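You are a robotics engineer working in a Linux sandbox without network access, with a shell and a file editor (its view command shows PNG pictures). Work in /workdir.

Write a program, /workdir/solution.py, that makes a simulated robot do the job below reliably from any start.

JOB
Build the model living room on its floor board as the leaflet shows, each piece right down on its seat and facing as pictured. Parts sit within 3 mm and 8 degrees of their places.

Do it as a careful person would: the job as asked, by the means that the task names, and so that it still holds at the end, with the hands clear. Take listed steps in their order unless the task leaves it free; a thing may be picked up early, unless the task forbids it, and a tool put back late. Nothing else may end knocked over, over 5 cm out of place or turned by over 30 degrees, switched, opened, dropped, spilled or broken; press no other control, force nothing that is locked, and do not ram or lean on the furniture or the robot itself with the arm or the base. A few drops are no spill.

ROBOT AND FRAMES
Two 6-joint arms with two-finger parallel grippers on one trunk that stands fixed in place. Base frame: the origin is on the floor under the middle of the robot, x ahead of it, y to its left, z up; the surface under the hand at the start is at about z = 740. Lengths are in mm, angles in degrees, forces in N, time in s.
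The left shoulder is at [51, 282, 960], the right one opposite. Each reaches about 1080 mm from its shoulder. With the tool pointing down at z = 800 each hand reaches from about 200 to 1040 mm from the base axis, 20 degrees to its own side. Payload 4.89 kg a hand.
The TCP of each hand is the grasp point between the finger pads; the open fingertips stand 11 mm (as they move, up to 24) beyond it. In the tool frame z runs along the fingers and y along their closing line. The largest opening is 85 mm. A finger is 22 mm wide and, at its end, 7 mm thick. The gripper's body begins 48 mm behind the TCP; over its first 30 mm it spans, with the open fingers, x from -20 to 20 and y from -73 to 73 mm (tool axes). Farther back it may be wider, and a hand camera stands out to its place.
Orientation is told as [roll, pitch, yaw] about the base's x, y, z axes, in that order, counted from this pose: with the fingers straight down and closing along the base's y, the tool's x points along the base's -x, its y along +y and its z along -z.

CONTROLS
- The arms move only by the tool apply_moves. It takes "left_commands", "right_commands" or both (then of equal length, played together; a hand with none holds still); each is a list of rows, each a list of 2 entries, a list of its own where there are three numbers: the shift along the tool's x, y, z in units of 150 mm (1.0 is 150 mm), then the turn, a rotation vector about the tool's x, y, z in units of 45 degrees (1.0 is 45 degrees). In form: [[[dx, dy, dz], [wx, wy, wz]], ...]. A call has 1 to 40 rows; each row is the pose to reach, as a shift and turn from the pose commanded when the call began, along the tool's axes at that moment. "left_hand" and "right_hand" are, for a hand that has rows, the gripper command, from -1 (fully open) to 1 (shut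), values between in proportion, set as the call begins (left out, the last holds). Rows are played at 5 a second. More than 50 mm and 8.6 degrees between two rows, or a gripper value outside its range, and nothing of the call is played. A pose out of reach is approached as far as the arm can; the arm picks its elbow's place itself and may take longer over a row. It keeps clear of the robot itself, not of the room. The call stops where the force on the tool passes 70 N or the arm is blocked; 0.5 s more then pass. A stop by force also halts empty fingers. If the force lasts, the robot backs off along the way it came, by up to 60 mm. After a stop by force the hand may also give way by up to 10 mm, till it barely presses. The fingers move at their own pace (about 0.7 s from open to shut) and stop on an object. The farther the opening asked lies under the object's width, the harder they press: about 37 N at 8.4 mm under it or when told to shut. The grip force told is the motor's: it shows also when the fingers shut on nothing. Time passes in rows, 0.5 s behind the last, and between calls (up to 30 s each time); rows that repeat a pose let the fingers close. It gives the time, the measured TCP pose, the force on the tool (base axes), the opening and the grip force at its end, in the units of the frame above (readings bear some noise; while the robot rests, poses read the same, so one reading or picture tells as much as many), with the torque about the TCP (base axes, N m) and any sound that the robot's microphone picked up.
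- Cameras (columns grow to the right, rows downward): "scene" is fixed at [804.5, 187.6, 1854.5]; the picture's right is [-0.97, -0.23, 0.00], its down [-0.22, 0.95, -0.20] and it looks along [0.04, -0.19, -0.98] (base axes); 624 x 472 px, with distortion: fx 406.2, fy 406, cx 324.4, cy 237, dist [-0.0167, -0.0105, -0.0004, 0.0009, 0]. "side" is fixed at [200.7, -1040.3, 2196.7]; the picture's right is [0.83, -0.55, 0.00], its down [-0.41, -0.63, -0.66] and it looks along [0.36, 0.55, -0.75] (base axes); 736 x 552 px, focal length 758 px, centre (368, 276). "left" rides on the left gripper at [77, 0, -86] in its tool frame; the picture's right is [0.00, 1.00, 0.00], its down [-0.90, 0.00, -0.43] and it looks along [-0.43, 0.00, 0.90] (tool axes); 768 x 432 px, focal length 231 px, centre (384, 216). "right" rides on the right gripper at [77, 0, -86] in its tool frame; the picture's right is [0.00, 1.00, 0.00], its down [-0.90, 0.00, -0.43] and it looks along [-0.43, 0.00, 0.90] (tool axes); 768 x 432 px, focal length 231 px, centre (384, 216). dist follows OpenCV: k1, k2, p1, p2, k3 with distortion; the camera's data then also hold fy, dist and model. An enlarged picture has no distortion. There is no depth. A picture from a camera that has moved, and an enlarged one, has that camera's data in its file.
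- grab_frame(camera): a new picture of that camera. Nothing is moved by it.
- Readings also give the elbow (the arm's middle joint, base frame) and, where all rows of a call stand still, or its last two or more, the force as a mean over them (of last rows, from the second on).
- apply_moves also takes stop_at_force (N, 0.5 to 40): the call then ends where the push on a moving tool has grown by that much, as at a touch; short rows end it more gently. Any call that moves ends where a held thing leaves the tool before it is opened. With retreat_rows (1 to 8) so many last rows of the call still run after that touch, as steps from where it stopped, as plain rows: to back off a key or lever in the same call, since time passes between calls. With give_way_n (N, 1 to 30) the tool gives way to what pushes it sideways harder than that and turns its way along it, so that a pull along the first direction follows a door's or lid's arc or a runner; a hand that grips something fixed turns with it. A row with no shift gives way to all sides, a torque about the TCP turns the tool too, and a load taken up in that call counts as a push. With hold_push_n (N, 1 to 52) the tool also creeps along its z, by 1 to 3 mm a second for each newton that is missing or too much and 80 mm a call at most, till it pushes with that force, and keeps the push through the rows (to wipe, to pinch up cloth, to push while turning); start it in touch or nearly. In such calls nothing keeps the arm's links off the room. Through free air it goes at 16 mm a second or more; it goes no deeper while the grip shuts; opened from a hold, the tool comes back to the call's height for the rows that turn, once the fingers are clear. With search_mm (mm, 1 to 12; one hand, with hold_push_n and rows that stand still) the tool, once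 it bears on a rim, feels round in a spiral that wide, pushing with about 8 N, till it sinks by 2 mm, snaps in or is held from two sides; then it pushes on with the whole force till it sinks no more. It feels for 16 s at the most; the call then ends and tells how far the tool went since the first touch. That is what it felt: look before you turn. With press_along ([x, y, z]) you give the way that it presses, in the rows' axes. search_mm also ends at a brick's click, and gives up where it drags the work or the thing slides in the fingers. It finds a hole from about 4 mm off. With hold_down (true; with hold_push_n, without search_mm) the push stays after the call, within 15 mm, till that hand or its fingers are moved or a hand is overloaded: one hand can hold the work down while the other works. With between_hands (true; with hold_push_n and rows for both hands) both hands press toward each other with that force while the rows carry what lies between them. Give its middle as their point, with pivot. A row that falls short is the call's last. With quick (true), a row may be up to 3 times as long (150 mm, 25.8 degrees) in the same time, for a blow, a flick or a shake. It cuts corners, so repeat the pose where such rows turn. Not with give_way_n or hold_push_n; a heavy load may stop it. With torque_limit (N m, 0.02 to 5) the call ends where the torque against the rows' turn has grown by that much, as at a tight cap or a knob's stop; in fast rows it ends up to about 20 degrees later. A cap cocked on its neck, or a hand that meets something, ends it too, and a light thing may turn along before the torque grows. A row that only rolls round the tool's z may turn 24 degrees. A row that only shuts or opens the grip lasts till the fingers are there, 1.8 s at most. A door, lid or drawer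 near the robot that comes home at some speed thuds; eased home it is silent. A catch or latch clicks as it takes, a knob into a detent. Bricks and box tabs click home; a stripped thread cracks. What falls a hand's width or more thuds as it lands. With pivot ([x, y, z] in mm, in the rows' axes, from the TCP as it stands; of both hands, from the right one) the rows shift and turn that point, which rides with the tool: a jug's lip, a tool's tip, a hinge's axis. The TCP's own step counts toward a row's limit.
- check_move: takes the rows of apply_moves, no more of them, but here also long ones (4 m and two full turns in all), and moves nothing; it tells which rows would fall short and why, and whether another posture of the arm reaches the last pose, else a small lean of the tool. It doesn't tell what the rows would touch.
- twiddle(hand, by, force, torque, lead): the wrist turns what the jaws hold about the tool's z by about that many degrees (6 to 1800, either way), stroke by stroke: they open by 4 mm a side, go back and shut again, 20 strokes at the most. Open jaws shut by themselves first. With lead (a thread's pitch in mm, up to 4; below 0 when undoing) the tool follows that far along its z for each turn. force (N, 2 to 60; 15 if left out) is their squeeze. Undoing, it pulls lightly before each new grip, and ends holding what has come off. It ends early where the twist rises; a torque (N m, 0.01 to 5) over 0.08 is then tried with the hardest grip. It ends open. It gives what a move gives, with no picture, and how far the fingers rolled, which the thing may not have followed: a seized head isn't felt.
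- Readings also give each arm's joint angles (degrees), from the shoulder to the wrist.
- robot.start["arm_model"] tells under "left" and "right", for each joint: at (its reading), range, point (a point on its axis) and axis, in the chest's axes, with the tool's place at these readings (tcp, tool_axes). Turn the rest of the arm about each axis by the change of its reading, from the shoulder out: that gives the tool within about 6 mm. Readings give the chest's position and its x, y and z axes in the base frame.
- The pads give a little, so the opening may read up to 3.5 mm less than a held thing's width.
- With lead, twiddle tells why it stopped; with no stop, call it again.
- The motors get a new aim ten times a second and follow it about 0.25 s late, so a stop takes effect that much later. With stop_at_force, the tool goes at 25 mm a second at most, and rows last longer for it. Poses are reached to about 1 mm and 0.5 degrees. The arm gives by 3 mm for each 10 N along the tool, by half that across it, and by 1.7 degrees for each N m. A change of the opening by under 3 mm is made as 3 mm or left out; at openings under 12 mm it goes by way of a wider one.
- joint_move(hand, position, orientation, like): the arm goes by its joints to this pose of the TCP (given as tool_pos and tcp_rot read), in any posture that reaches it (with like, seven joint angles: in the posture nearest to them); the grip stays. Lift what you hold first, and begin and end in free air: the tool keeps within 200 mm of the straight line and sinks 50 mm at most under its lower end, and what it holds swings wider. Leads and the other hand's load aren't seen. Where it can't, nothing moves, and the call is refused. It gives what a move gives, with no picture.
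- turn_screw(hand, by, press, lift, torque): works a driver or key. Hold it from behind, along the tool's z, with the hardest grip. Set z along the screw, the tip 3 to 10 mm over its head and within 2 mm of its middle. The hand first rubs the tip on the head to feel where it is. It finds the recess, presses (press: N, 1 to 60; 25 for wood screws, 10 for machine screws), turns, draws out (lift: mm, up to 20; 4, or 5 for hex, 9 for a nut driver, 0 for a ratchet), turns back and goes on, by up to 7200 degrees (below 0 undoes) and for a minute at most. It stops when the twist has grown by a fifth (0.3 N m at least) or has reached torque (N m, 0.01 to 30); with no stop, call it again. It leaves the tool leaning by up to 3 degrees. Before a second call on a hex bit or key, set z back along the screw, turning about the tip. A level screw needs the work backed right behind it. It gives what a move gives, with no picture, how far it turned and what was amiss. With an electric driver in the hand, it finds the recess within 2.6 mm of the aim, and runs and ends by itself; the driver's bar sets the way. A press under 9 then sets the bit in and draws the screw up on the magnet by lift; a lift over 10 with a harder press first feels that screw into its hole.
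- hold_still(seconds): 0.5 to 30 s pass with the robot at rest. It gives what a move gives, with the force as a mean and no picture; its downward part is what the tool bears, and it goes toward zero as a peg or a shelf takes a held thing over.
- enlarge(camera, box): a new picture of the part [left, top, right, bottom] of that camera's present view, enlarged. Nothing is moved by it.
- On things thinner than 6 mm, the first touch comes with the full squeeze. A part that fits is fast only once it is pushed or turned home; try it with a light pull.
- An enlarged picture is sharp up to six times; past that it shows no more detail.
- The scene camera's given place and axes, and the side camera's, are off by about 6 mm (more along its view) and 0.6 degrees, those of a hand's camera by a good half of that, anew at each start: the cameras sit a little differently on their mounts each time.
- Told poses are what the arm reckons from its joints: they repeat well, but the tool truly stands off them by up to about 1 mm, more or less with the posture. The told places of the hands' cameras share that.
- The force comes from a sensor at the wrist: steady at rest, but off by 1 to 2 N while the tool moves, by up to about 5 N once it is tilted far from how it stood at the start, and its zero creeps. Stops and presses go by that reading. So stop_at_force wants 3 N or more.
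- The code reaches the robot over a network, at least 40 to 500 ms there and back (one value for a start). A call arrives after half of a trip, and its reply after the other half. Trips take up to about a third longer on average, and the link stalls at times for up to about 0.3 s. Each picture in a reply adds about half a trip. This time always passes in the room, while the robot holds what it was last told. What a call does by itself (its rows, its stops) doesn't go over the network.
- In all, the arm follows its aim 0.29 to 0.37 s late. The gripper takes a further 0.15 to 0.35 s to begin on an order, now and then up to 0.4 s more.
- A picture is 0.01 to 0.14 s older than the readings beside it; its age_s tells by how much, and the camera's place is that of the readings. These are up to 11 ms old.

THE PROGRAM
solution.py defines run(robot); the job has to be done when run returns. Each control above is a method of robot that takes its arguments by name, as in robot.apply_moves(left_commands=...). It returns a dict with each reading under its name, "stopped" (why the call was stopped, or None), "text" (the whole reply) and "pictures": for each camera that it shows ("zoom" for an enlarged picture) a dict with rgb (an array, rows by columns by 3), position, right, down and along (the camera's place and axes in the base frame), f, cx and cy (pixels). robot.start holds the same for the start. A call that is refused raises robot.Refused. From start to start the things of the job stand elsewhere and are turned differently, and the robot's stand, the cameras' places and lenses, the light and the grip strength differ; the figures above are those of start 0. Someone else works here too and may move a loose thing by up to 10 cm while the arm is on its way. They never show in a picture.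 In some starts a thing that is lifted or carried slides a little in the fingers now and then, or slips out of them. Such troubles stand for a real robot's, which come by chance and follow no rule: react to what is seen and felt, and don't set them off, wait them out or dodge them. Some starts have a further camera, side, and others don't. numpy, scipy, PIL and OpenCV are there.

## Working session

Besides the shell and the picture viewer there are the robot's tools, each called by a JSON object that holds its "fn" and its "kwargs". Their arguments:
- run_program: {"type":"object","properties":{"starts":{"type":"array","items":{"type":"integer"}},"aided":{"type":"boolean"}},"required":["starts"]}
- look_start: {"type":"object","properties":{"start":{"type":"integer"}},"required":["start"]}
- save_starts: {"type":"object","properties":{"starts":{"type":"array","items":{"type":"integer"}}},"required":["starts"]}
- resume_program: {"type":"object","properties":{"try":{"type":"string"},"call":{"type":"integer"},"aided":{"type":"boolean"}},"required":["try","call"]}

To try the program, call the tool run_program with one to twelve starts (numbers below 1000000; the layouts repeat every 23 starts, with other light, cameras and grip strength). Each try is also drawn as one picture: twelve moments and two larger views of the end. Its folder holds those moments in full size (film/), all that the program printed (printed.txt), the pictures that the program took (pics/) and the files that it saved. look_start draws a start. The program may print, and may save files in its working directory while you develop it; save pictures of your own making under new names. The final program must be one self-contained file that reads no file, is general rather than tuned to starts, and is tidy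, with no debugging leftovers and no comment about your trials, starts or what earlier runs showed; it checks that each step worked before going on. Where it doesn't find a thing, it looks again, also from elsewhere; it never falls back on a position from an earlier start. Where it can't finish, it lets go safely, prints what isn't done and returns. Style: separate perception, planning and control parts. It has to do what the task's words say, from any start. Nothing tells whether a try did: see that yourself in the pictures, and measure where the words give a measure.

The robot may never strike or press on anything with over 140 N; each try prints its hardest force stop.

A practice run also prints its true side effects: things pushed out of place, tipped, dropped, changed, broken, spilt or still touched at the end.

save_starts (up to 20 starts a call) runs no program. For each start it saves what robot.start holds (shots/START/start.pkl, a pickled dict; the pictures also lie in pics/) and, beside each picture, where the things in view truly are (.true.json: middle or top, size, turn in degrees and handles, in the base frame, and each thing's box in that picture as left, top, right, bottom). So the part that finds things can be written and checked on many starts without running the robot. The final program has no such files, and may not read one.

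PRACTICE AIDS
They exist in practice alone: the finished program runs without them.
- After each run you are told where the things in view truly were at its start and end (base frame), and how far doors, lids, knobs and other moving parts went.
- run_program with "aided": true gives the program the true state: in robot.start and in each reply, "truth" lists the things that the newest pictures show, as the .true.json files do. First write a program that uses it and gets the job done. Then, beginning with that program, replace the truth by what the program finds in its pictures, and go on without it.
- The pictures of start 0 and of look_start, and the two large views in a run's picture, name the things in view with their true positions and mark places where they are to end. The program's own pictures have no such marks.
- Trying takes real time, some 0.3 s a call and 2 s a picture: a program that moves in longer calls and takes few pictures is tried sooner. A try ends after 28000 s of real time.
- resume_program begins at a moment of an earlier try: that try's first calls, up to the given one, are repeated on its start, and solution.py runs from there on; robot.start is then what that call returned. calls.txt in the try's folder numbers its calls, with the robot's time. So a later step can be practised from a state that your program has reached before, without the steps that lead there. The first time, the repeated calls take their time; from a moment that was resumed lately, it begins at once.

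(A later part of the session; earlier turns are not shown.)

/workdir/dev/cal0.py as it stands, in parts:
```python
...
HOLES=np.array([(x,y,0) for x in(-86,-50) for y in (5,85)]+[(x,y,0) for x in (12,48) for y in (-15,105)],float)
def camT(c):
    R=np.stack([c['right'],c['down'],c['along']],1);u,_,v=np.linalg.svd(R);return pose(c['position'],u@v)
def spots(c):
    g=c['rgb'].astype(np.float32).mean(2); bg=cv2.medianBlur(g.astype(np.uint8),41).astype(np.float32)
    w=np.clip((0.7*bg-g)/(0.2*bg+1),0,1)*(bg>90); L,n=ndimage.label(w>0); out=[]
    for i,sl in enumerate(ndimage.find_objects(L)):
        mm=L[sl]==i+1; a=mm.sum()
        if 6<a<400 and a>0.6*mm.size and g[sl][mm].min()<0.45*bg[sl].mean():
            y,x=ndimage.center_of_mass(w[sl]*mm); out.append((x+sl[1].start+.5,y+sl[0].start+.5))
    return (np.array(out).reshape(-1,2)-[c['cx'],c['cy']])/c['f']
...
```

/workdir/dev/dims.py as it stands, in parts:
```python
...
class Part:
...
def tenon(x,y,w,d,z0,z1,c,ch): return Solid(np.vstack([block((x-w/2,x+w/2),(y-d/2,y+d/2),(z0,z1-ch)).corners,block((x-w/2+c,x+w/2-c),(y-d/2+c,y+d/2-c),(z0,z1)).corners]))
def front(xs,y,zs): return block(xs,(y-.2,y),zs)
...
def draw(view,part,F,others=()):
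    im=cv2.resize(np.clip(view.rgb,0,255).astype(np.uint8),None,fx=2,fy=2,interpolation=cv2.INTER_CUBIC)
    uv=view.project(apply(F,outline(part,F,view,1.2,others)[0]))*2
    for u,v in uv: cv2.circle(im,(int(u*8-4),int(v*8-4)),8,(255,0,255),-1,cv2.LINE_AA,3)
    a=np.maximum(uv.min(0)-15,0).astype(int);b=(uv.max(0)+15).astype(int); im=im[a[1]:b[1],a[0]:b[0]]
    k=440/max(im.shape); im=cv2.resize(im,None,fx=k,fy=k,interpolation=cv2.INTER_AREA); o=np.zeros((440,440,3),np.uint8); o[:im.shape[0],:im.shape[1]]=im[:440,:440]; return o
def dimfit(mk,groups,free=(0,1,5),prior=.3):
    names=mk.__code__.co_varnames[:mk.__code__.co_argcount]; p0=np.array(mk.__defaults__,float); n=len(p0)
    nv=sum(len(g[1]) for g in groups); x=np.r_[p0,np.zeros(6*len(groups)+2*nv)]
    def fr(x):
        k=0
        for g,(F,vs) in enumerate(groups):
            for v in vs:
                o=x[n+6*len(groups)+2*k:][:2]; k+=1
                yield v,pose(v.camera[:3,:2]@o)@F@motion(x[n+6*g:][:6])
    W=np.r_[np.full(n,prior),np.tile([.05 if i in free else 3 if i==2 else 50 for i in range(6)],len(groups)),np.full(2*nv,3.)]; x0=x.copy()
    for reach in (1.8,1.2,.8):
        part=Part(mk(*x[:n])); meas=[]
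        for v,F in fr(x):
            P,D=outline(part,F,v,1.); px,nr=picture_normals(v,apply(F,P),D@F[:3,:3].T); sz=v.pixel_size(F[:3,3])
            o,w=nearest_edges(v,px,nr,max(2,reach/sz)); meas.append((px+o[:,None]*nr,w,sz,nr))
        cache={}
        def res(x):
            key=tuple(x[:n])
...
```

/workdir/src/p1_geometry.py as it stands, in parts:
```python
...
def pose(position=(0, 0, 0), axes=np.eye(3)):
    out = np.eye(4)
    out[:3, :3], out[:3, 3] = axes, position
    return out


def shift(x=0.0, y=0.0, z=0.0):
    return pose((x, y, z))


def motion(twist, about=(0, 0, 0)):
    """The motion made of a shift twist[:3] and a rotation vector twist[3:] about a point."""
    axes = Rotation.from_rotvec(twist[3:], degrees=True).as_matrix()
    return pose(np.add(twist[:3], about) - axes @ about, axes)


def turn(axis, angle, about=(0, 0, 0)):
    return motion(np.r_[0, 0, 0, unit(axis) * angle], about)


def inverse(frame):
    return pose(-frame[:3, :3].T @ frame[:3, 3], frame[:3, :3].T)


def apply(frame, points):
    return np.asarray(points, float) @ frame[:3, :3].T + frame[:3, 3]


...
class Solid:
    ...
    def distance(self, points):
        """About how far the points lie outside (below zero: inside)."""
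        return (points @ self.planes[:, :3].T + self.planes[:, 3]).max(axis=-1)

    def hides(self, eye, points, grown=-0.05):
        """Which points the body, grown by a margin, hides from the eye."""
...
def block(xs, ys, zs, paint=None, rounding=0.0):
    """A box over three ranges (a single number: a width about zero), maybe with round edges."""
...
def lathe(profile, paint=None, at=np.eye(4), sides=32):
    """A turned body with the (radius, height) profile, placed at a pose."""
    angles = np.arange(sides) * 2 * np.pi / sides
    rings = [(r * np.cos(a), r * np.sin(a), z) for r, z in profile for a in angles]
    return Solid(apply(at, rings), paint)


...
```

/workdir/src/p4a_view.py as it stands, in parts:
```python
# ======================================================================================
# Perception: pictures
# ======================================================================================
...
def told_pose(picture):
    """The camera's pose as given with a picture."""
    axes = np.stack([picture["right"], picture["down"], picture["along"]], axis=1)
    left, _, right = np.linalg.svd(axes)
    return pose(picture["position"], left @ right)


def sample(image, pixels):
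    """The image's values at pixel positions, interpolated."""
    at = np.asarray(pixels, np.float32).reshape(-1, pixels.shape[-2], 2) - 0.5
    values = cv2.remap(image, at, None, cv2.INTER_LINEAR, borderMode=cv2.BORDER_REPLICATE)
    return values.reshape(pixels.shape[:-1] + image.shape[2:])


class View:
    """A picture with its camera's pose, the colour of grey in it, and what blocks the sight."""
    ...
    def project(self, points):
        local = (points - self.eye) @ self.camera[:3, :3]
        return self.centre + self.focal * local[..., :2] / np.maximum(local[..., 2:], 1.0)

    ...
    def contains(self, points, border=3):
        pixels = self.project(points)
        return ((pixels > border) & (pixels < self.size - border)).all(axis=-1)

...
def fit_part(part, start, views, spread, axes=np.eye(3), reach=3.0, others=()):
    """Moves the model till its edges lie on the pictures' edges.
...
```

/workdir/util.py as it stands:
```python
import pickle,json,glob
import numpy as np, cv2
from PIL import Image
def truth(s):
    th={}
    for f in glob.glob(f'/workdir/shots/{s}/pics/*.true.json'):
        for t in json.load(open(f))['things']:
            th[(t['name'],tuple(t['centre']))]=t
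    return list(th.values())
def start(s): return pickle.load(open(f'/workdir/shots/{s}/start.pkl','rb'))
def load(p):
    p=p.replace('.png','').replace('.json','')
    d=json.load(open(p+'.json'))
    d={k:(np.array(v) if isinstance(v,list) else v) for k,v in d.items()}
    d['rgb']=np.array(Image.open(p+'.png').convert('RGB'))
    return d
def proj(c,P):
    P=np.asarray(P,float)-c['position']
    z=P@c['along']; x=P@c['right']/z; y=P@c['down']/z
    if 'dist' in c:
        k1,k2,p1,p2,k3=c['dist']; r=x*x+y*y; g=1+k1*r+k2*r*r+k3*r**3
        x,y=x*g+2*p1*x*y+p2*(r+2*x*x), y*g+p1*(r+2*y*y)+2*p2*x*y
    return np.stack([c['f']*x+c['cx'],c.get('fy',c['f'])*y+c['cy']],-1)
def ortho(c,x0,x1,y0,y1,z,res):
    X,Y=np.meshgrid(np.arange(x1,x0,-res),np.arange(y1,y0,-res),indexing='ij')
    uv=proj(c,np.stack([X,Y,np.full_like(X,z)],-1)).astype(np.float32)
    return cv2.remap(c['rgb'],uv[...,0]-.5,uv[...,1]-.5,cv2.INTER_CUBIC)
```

View /workdir/tmp/a.png

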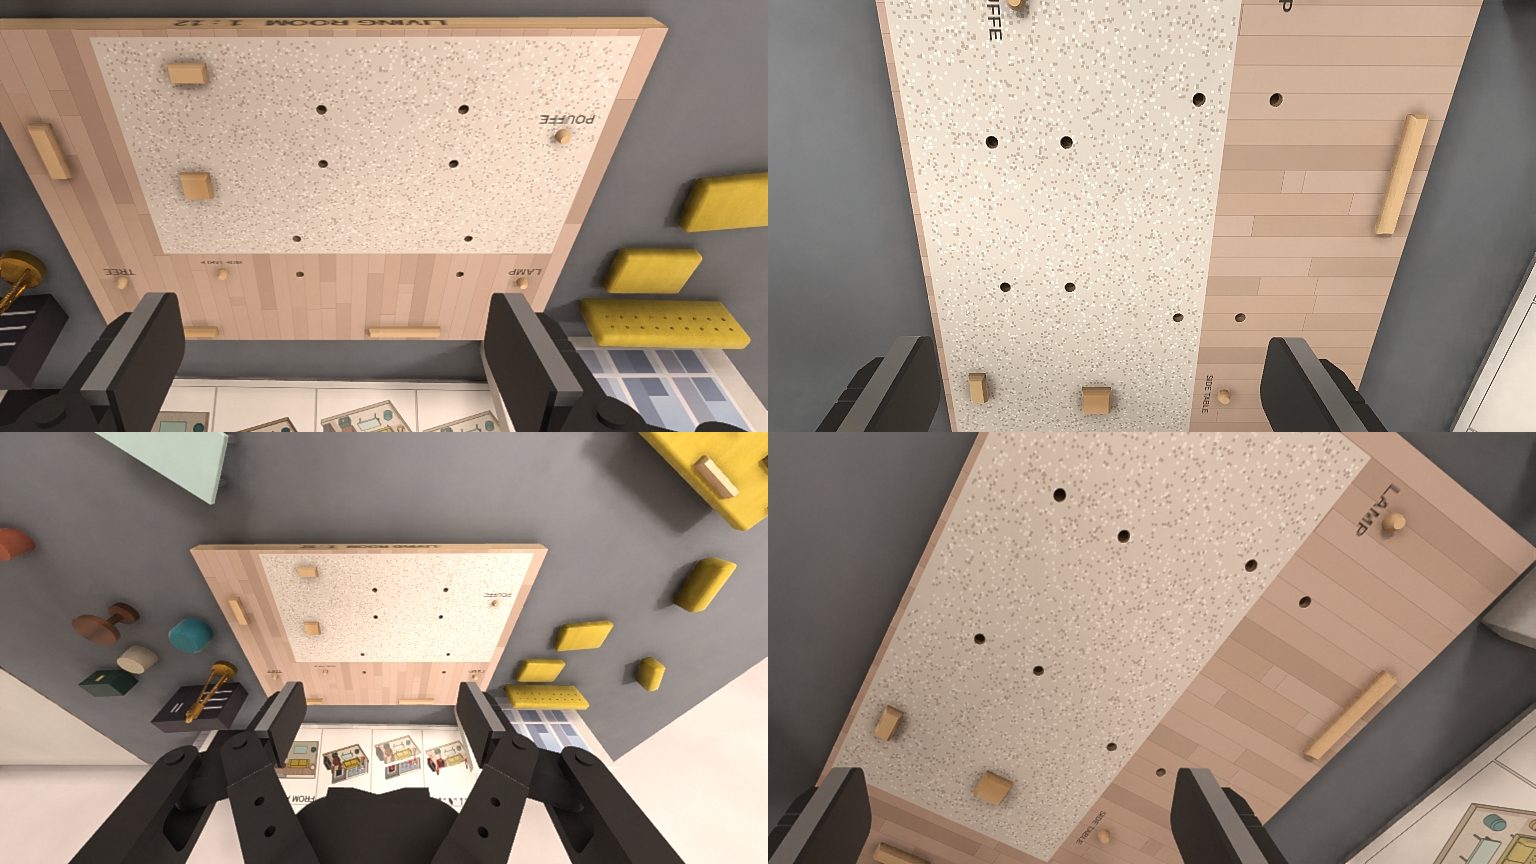

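View /workdir/tmp/b.png

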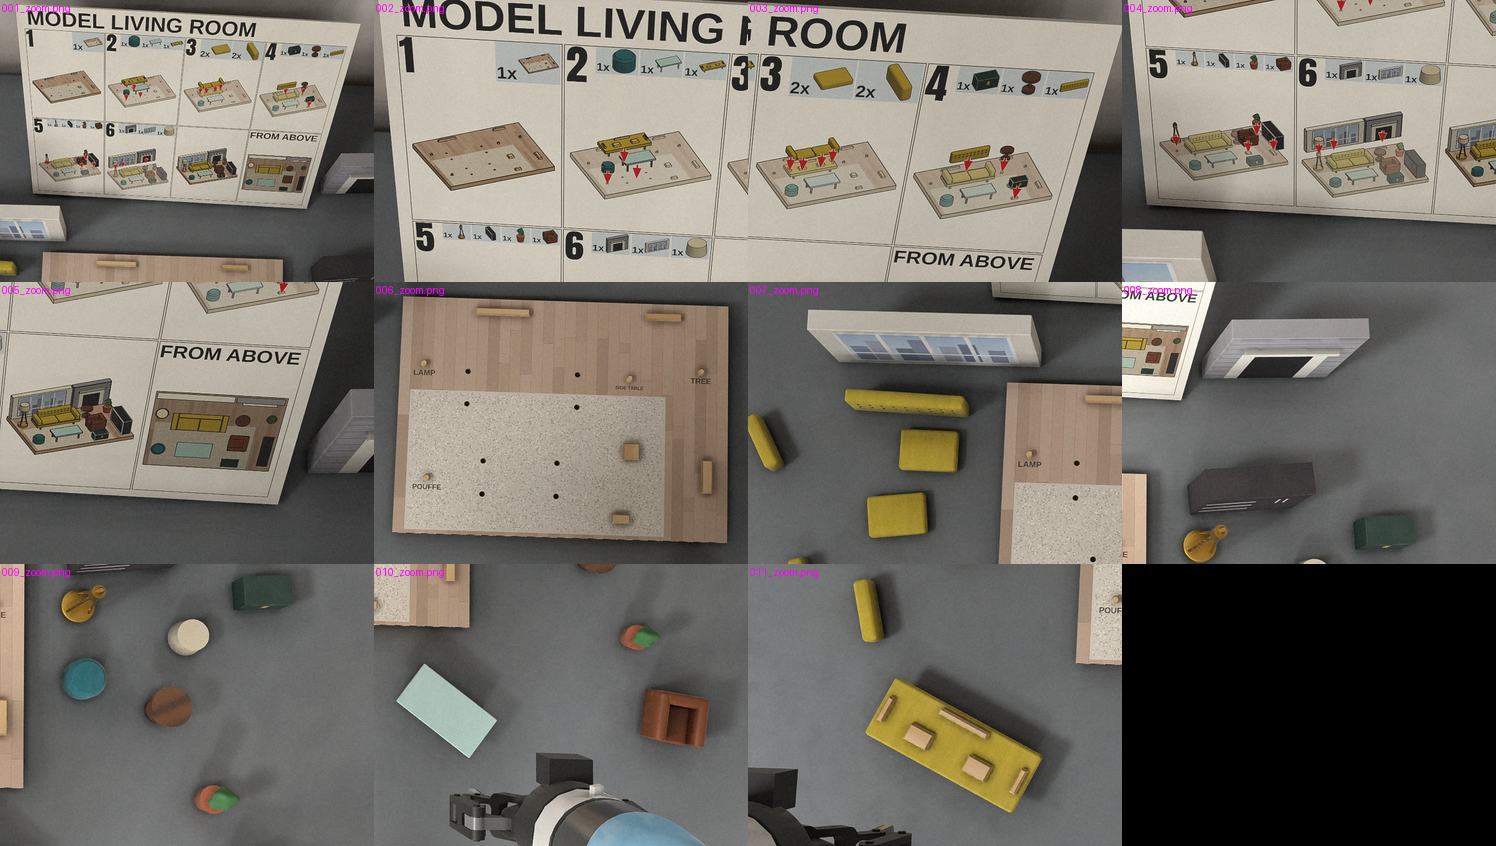

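```bash
cd /workdir && cat > dev/seats.py <<'E'
from dims import *
L=pickle.load(open('tmp/cams4.pkl','rb')); L=[c if isinstance(c,dict) else c[-1] for c in L]
sets=[[c for c in L if c['f']>400]]
for s in (2,18): sets.append([c for h,k,T,c in pickle.load(open(f'tmp/close{s}.pkl','rb')) if k=='cal'])
views=[]
for S in sets:
    obs=[]
    for c in S:
        r=spots(c);C=camT(c)
        if not len(r): continue
        d=np.c_[r,np.ones(len(r))]@C[:3,:3].T; P=C[:3,3]+d*((759-C[2,3])/d[:,2:])
        D=np.linalg.norm(P[:,None]-(HOLES+[864.5,-74.5,759])[None],axis=2)
        m=[(j,D[:,j].argmin()) for j in range(8) if D[:,j].min()<5]
        if m: obs.append((C,np.array([j for j,_ in m]),r[[i for _,i in m]]))
    def res(x,H=HOLES):
        out=[]
        for C,j,r in obs:
            p=apply(inverse(C)@shift(864.5,-74.5,759)@motion(x),H[j]); out.append((p[:,:2]-r*p[:,2:]).ravel())
        return np.concatenate(out)
    s=least_squares(res,np.zeros(6),loss='soft_l1',f_scale=.3); B=shift(864.5,-74.5,759)@motion(s.x); print(s.x,s.fun.std())
    h=least_squares(lambda y:res(s.x,HOLES+y.reshape(8,3)),np.zeros(24),loss='soft_l1',f_scale=.3).x.reshape(8,3); print(h.T)
    views+=[View(c,inverse(B)@camT(c)) for c in S]
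def pegm(x0,y0): return lambda x=x0,y=y0,r=3.75,h=9,c=1.4,ch=2.5:[lathe([(r,0),(r,h-ch),(r-c,h)],at=shift(x,y))]
def tenm(x0,y0,w0,d0): return lambda x=x0,y=y0,w=w0,d=d0,h=9,c=1.4,ch=2.5:[tenon(x,y,w,d,0,h,c,ch)]
S={'pouffe':pegm(-70,145),'lamp':pegm(55,153),'side':pegm(45,-71.5),'tree':pegm(55,-150),'chair':tenm(-35,-75,16,16),'trunk':tenm(-108,-65,10,20),'sideboard':tenm(-60,-157,36,12),'window':tenm(115,69,8,60),'fire':tenm(115,-107.5,8,40)}
ims=[]
for n,mk in S.items():
    p=Part(mk()); vs=[v for v in views if v.contains(p.middle,25) and sample(v.rgb,v.project(p.middle[None]))[0].mean()>90]
    print(n,len(vs),end='')
    part,fs=dimfit(mk,[(np.eye(4),vs)],free=())
    ims+=[draw(fs[k][0],part,fs[k][1])[::2,::2] for k in (1,3,len(fs)//2,-1)]
Image.fromarray(np.vstack([np.hstack(ims[i:i+6]) for i in range(0,36,6)])).save('tmp/a.png')
E
sed -i 's/3 if i==2 else 50/(3 if free else 50) if i==2 else 50/' dev/dims.py; time python3 dev/seats.py
```

```text
[ 0.05 -0.01  0.2   0.07 -0.1   0.08] 0.25568003747381696
[[-0.06 -0.06 -0.01  0.03  0.05  0.16  0.1   0.23]
 [-0.05  0.09 -0.08  0.09 -0.12  0.13 -0.01  0.21]
 [-0.05 -0.14 -0.05 -0.17 -0.1  -0.29 -0.18 -0.45]]
[ 0.29  0.9  -0.18  0.06  0.11  0.27] 0.10109217706332281
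[[-0.05  0.01 -0.02 -0.   -0.02  0.07  0.02  0.04]
 [-0.02  0.01 -0.03  0.01 -0.05  0.02  0.08  0.02]
 [ 0.    0.    0.01 -0.02  0.   -0.04 -0.   -0.05]]
[ 0.52 -0.21  0.73  0.01 -0.08  0.01] 0.10297920269905082
[[ 0.01  0.01 -0.    0.01 -0.01  0.03 -0.06 -0.05]
 [ 0.02 -0.01 -0.01  0.   -0.04 -0.    0.07 -0.01]
 [ 0.04 -0.03 -0.01 -0.02  0.02  0.01  0.05  0.04]]
pouffe 24   x=-69.93 y=145.01 r=3.84 h=6.12 c=1.38 ch=3.15 | dz [0.] res 0.074
lamp 21   x=55.14 y=153.04 r=3.89 h=6.01 c=1.51 ch=3.26 | dz [-0.] res 0.077
side 21   x=45.09 y=-72.09 r=3.57 h=6.06 c=1.13 ch=3.49 | dz [-0.] res 0.108
tree 14   x=55.15 y=-150.40 r=3.39 h=6.90 c=1.83 ch=2.77 | dz [0.] res 0.189
chair 22   x=-35.26 y=-74.84 w=17.10 d=17.18 h=7.19 c=1.44 ch=2.47 | dz [0.] res 0.091
trunk 15   x=-107.99 y=-65.13 w=9.79 d=19.91 h=6.10 c=1.28 ch=2.33 | dz [-0.] res 0.113
sideboard 8   x=-60.09 y=-156.98 w=35.44 d=11.37 h=7.61 c=1.09 ch=4.00 | dz [0.] res 0.137
window 17   x=115.10 y=68.90 w=7.24 d=59.33 h=10.03 c=1.45 ch=4.60 | dz [-0.] res 0.147
fire 12   x=115.36 y=-107.90 w=7.43 d=39.13 h=9.89 c=2.05 ch=6.47 | dz [-0.] res 0.129
real	0m19.985s
user	0m24.733s
sys	0m0.363s
```

View /workdir/tmp/a.png

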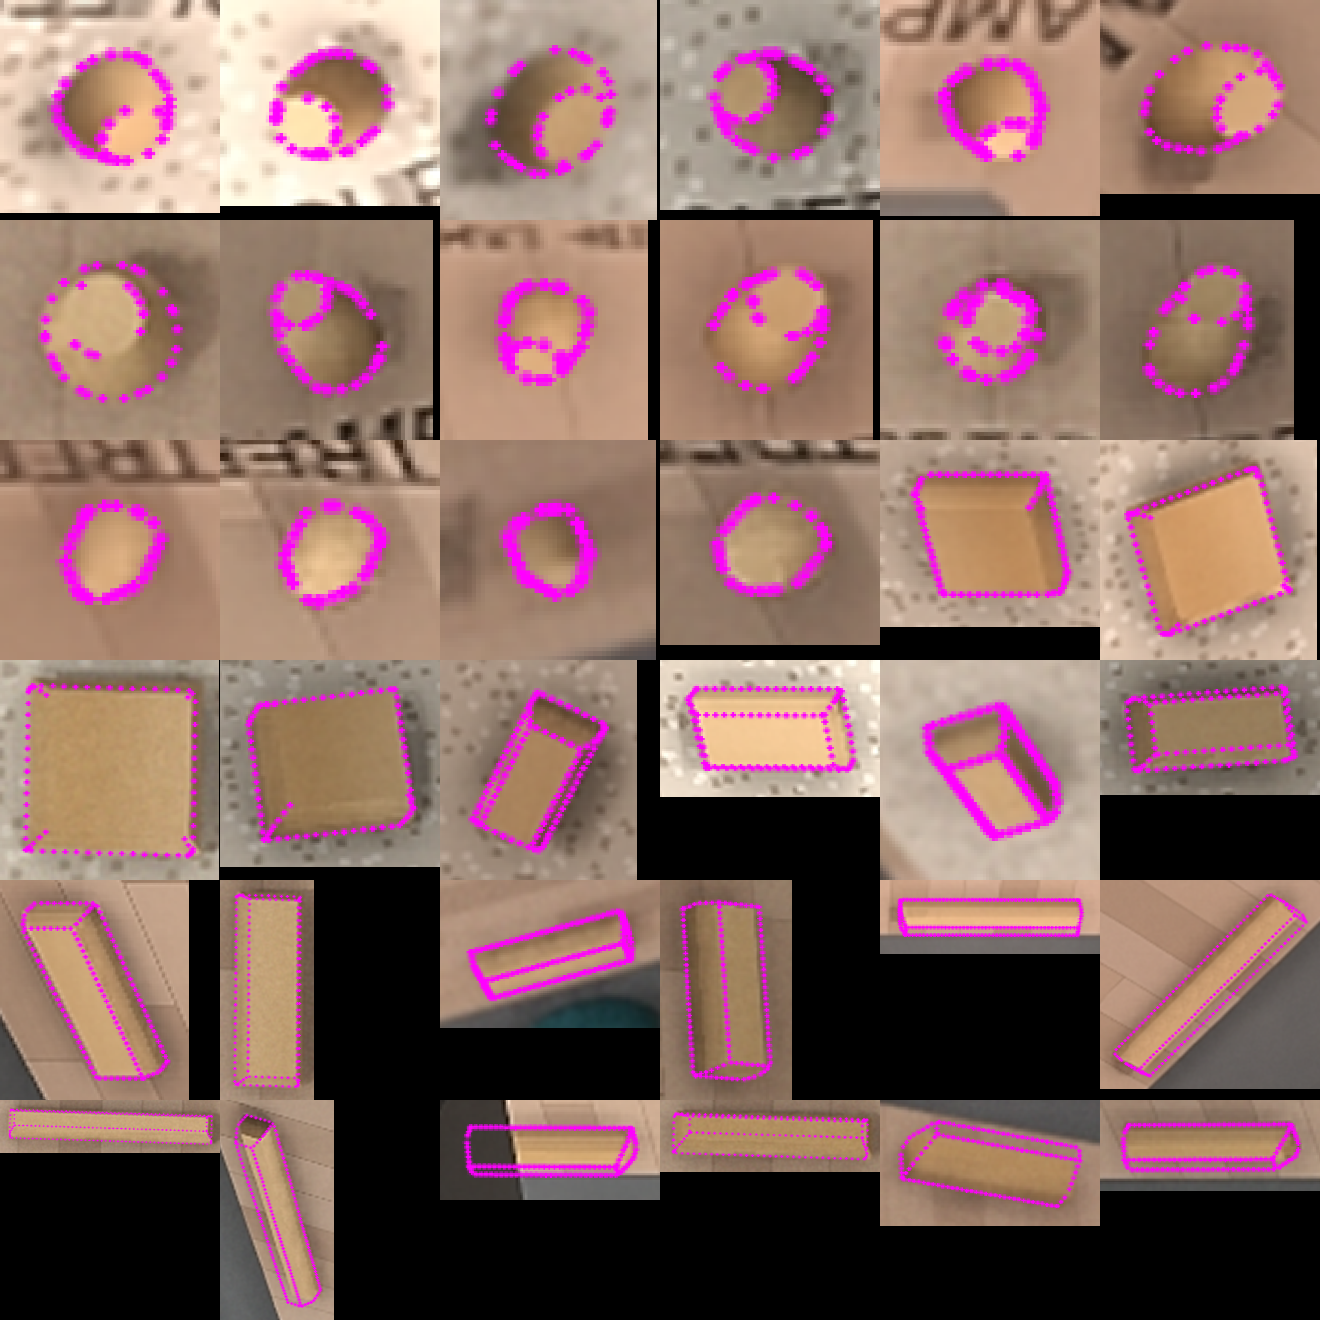

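```bash
cd /workdir && df -h . | tail -1 && cat > dev/v1.py <<'E'
from dims import *
ims=[]
for name in ('armchair','side table','tree','fireplace wall'):
  for s in (2,18):
    L=pickle.load(open(f'tmp/close{s}.pkl','rb'))
    for h,k,T,c in L:
        if k=='model '+name:
            im=c['rgb'][:,168:600]; ims.append(cv2.resize((255*(im/255.)**.75).astype(np.uint8),(300,300),interpolation=cv2.INTER_AREA))
ims+=[ims[0]*0]*6
Image.fromarray(np.vstack([np.hstack(ims[i:i+6]) for i in range(0,24,6)])).save('tmp/a.png')
E
python3 dev/v1.py
```

```text
/dev/vda        252G  2.0G   80G   3% /
```

View /workdir/tmp/a.png

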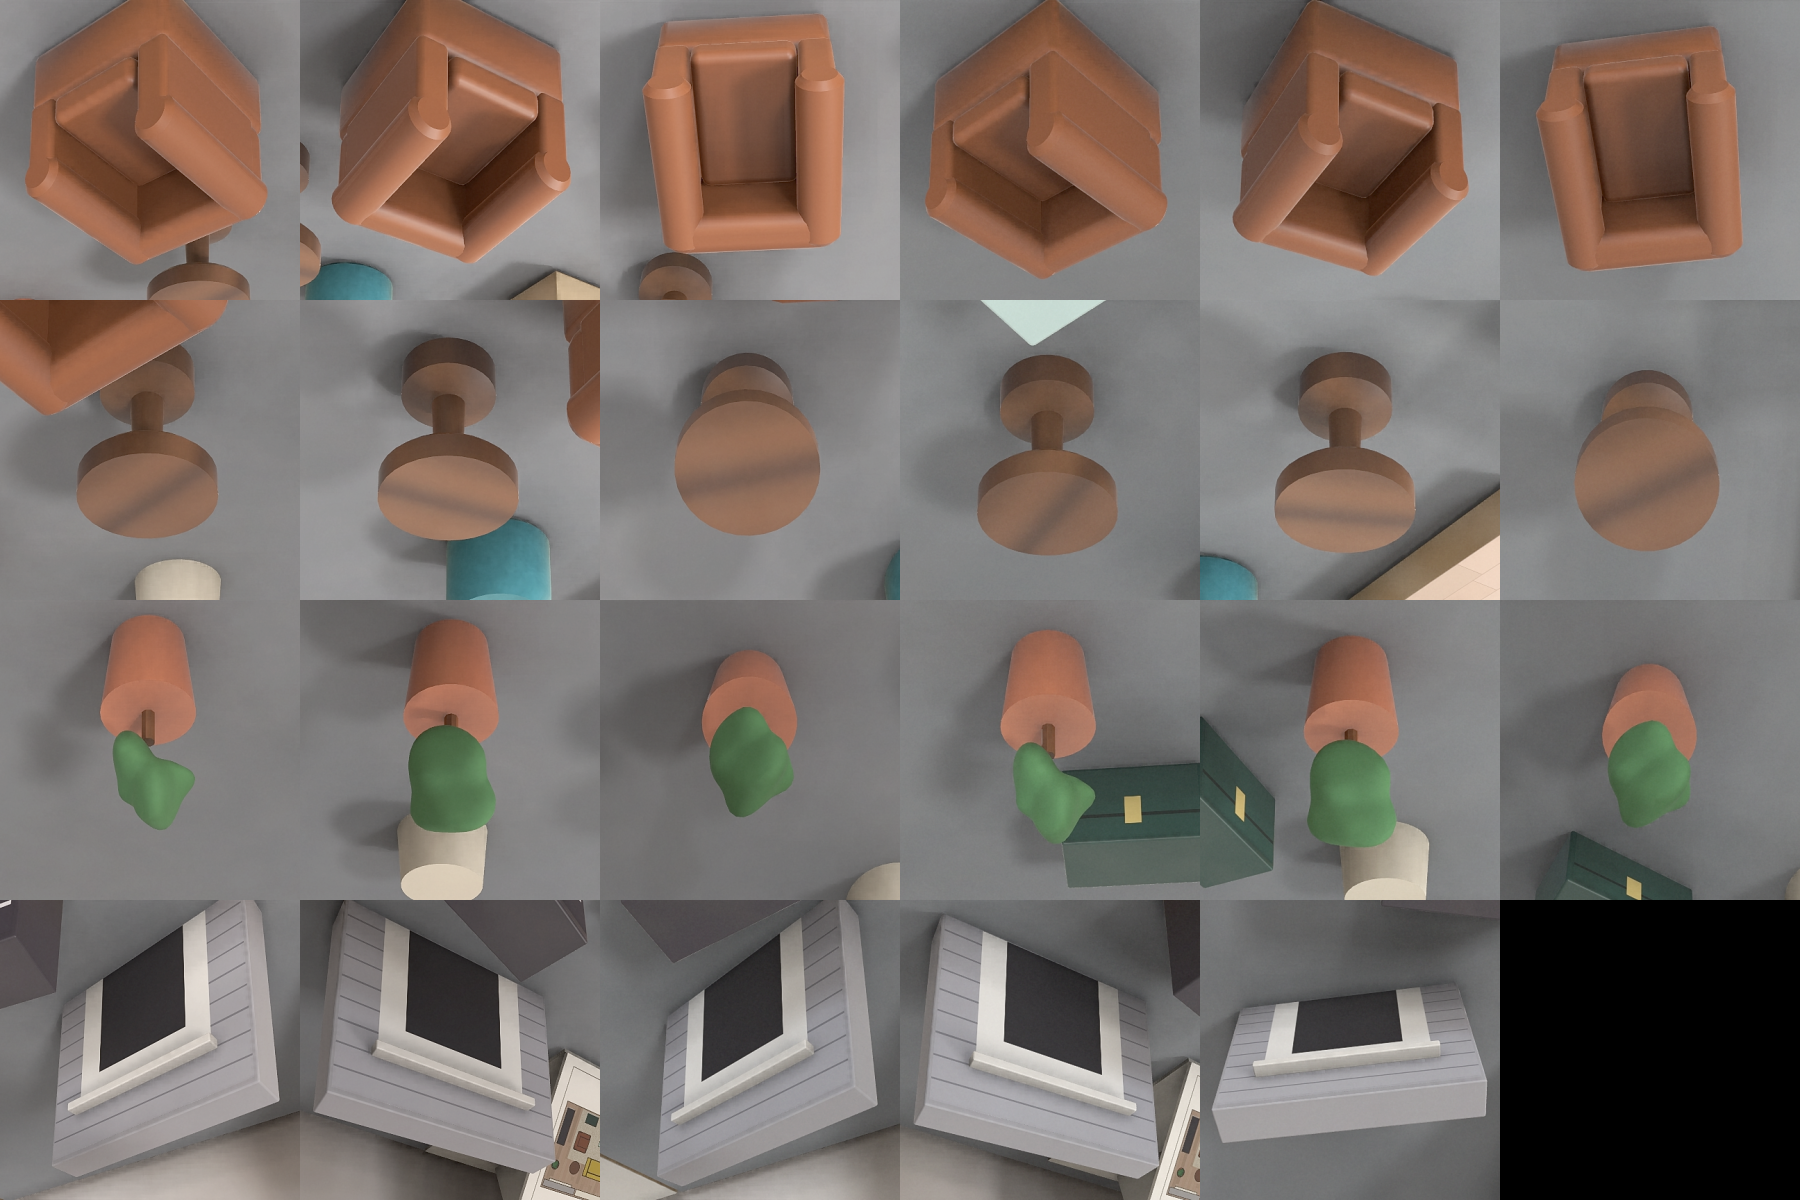

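```bash
cd /workdir && cat > dev/d2.py <<'E'
from dims import *
import dims
def shows(s,eye,p):
    return ~np.any([a.hides(eye,p) for a in s.solids],axis=0)&(np.sum([a.distance(p)<.12 for a in s.solids if a.volume>1500],axis=0)<2)
Part.shows=shows
def roll(r,l,at,c=1.8): return lathe([(r-c,0),(r,c),(r,l-c),(r-c,l)],at=at,sides=24)
M={'armchair':(lambda w=51.5,y0=-26,y1=26,z=21,r=2,ai=16.2,ao=25.5,ay=-25,rx=21.2,rz=46,rr=6.9,by=21.6,ch=30.4,bi=17.5,ry=26,rf=-26,cf=-24.5,cw=31:[block(w,(y0,y1),(0,z),rounding=r),block(cw,(cf,bi+3),(z-4,ch),rounding=3),block(2*ao,(bi,y1),(z-3,rz)),roll(rr,2*ao,shift(-ao,by,rz)@turn(Y,90))]+[q for s in(-1,1) for q in(block((s*ai,s*ao),(ay,y1),(z-3,rz)),roll(rr,ry-rf,shift(s*rx,rf,rz)@turn(X,-90)))]),
'side table':(lambda r0=14,z0=9,rs=4.6,r=20,z1=38,h=45:[lathe([(r0,0),(r0,z0)]),lathe([(rs,z0),(rs,z1)]),lathe([(r,z1),(r,h)])]),
'fireplace wall':(lambda w=132,t=20,h=114.7,mw=94,md=17,m0=83,m1=88,sw=87.6,hw=59,h1=67:[block(w,t,(0,h)),block(mw,(-md,-t/2),(m0,m1)),front(sw,-t/2,(0,m0)),front(hw,-t/2-.1,(0,h1))]),
'shade':(lambda r0=17.5,r1=14,h=30:[lathe([(r0,0),(r1,h)])])}
ims=[]
for name,mk in M.items():
    groups=[]; part=Part(mk())
    for s in (2,18):
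        L=pickle.load(open(f'tmp/close{s}.pkl','rb'))
        if name=='shade':
            c=L[0][3]; o=__import__('util').ortho(c,700,1000,-560,-260,760,1).astype(float); m=(o[...,0]-o[...,2]>12)&(o[...,0]-o[...,1]<22)&(o.mean(2)>1.3*np.median(o))&(o[...,0]-o[...,2]<60)
            i,j=np.unravel_index(cv2.blur(m*1.,(31,31)).argmax(),m.shape); F=shift(1000-i,-260-j,740)
            vs=[View(c,told_pose(c)) for h,k,T,c in L if 'model' in k]; vs=[v for v in vs if v.contains(apply(F,part.solids[0].corners)).all()]
            for r in (8,3): F=fit_part(part,F,vs,[5,5,.01,.01,.01,.01],reach=r).pose
            vs=[v for v in vs if fit_part(part,F,[v],[1,1,.01,.01,.01,.01]).support>.35]; print(F[:3,3],len(vs)); groups.append((F,vs))
        for t in truth(s):
            if t['name']!='model '+name: continue
            vs=[View(c,told_pose(c)) for h,k,T,c in L if k==t['name']]; vs=[v for v in vs if np.linalg.norm(v.project(np.array(t['centre']))-v.size/2)<100]
            F=pose(t['centre'][:2]+[740])@turn(Z,t['yaw'])@shift(0,3.5*(name[0]=='f'))
            f=fit_part(part,F,vs,[5,5,.01,.01,.01,3]); groups.append((f.pose,vs))
    print(name,end='')
    part,fs=dimfit(mk,groups); ims+=[draw(fs[k][0],part,fs[k][1]) for k in (1,-1)]
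Image.fromarray(np.vstack([np.hstack(ims[i:i+4]) for i in range(0,8,4)])).save('tmp/a.png')
E
time python3 dev/d2.py
```

```text
armchair   w=51.76 y0=-26.25 y1=27.28 z=20.78 r=2.56 ai=16.02 ao=25.89 ay=-25.09 rx=21.15 rz=45.75 rr=6.86 by=20.85 ch=31.98 bi=17.41 ry=25.39 rf=-26.25 cf=-26.61 cw=30.97 | dz [-0.39  0.17] res 0.055
side table   r0=14.02 z0=8.89 rs=4.65 r=20.00 z1=37.82 h=44.92 | dz [-0.4 -0. ] res 0.034
fireplace wall   w=131.59 t=19.41 h=114.53 mw=93.85 md=16.50 m0=83.78 m1=88.59 sw=87.46 hw=59.02 h1=66.91 | dz [-0.49  0.02] res 0.127
[ 844. -448.  740.] 0
[ 906.93 -452.71  740.  ] 1
shade   r0=17.81 r1=15.70 h=28.63 | dz [0. 0.] res 0.049Traceback (most recent call last):
  File "/workdir/dev/d2.py", line 28, in <module>
    part,fs=dimfit(mk,groups); ims+=[draw(fs[k][0],part,fs[k][1]) for k in (1,-1)]
                                          ~~^^^
IndexError: list index out of range

real	0m22.493s
user	0m37.103s
sys	0m3.151s
```

View /workdir/tmp/a.png

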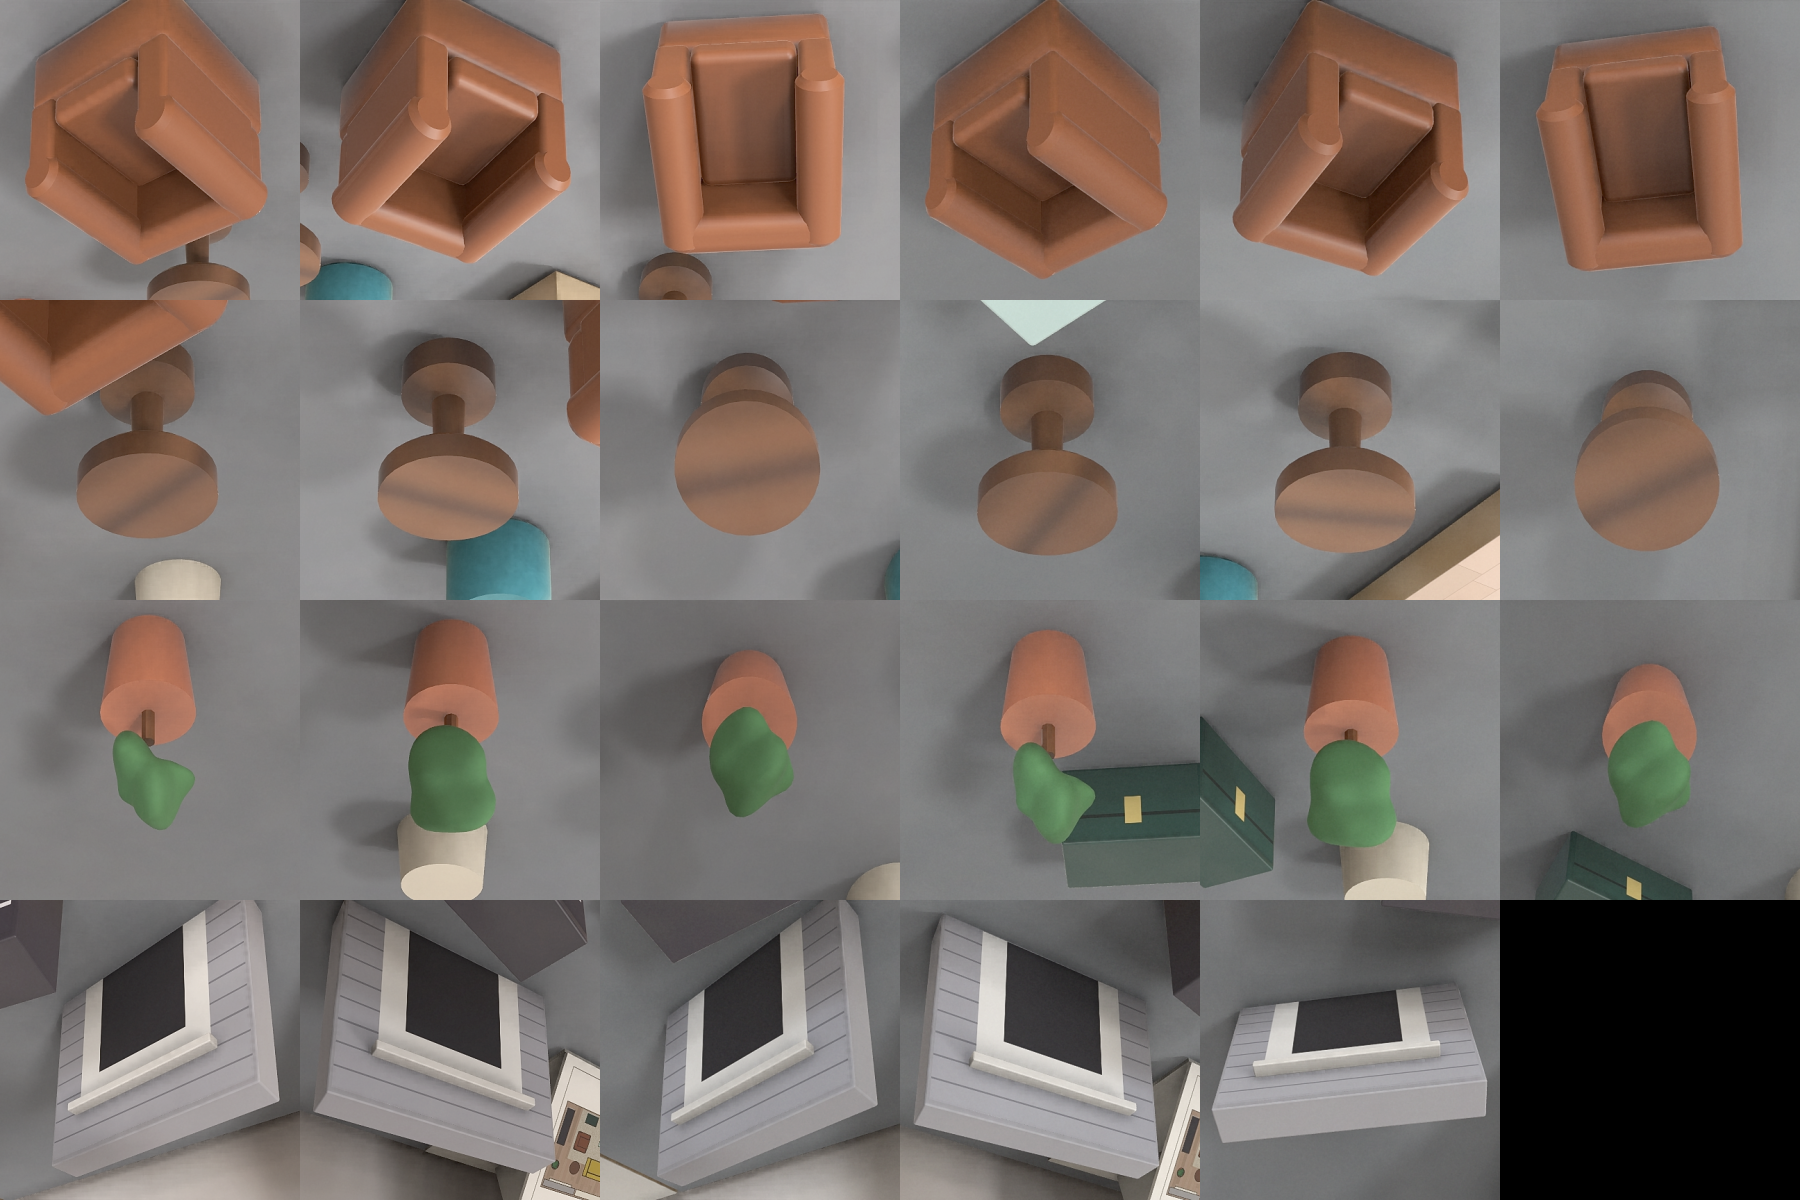

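```bash
cd /workdir && sed -i 's/part.solids\[0\].corners)).all()\]/part.solids[0].corners)).mean()>.6]/; s/^            for r in (8,3): F=.*/            F=max((fit_part(part,shift(a,b)@F,vs,[5,5,.01,.01,.01,.01],reach=5) for a in (-8,0,8) for b in (-8,0,8)),key=lambda f:f.support).pose/' dev/d2.py && python3 dev/d2.py | tail -3 && cp tmp/a.png tmp/b.png && cat > dev/v2.py <<'E'
from dims import *
import util
ims=[]
for s in range(0,24):
    c=util.start(s)['pictures']['scene']; o=util.ortho(c,480,1330,-760,640,740,5.6)
    for x in (1075,1150):
        for y in (-300,140): cv2.circle(o,(int((640-y)/5.6),int((1330-x)/5.6)),1,(255,0,0),-1)
    cv2.putText(o,str(s),(2,14),0,.5,(255,0,255)); ims.append(o)
Image.fromarray(np.vstack([np.hstack(ims[i:i+6]) for i in range(0,24,6)])).save('tmp/a.png')
E
python3 dev/v2.py; python3 -c "
from PIL import Image
a=Image.open('/workdir/tmp/a.png');b=Image.open('/workdir/tmp/b.png');b=b.resize((a.width,b.height*a.width//b.width),Image.LANCZOS);c=Image.new('RGB',(a.width,a.height+b.height));c.paste(a);c.paste(b,(0,a.height));c.save('/workdir/tmp/a.png')"
```

```text
[ 856.23 -441.06  740.  ] 1
[ 912.63 -446.85  740.  ] 3
shade   r0=18.00 r1=15.17 h=30.44 | dz [-0.01  0.1 ] res 0.056
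```

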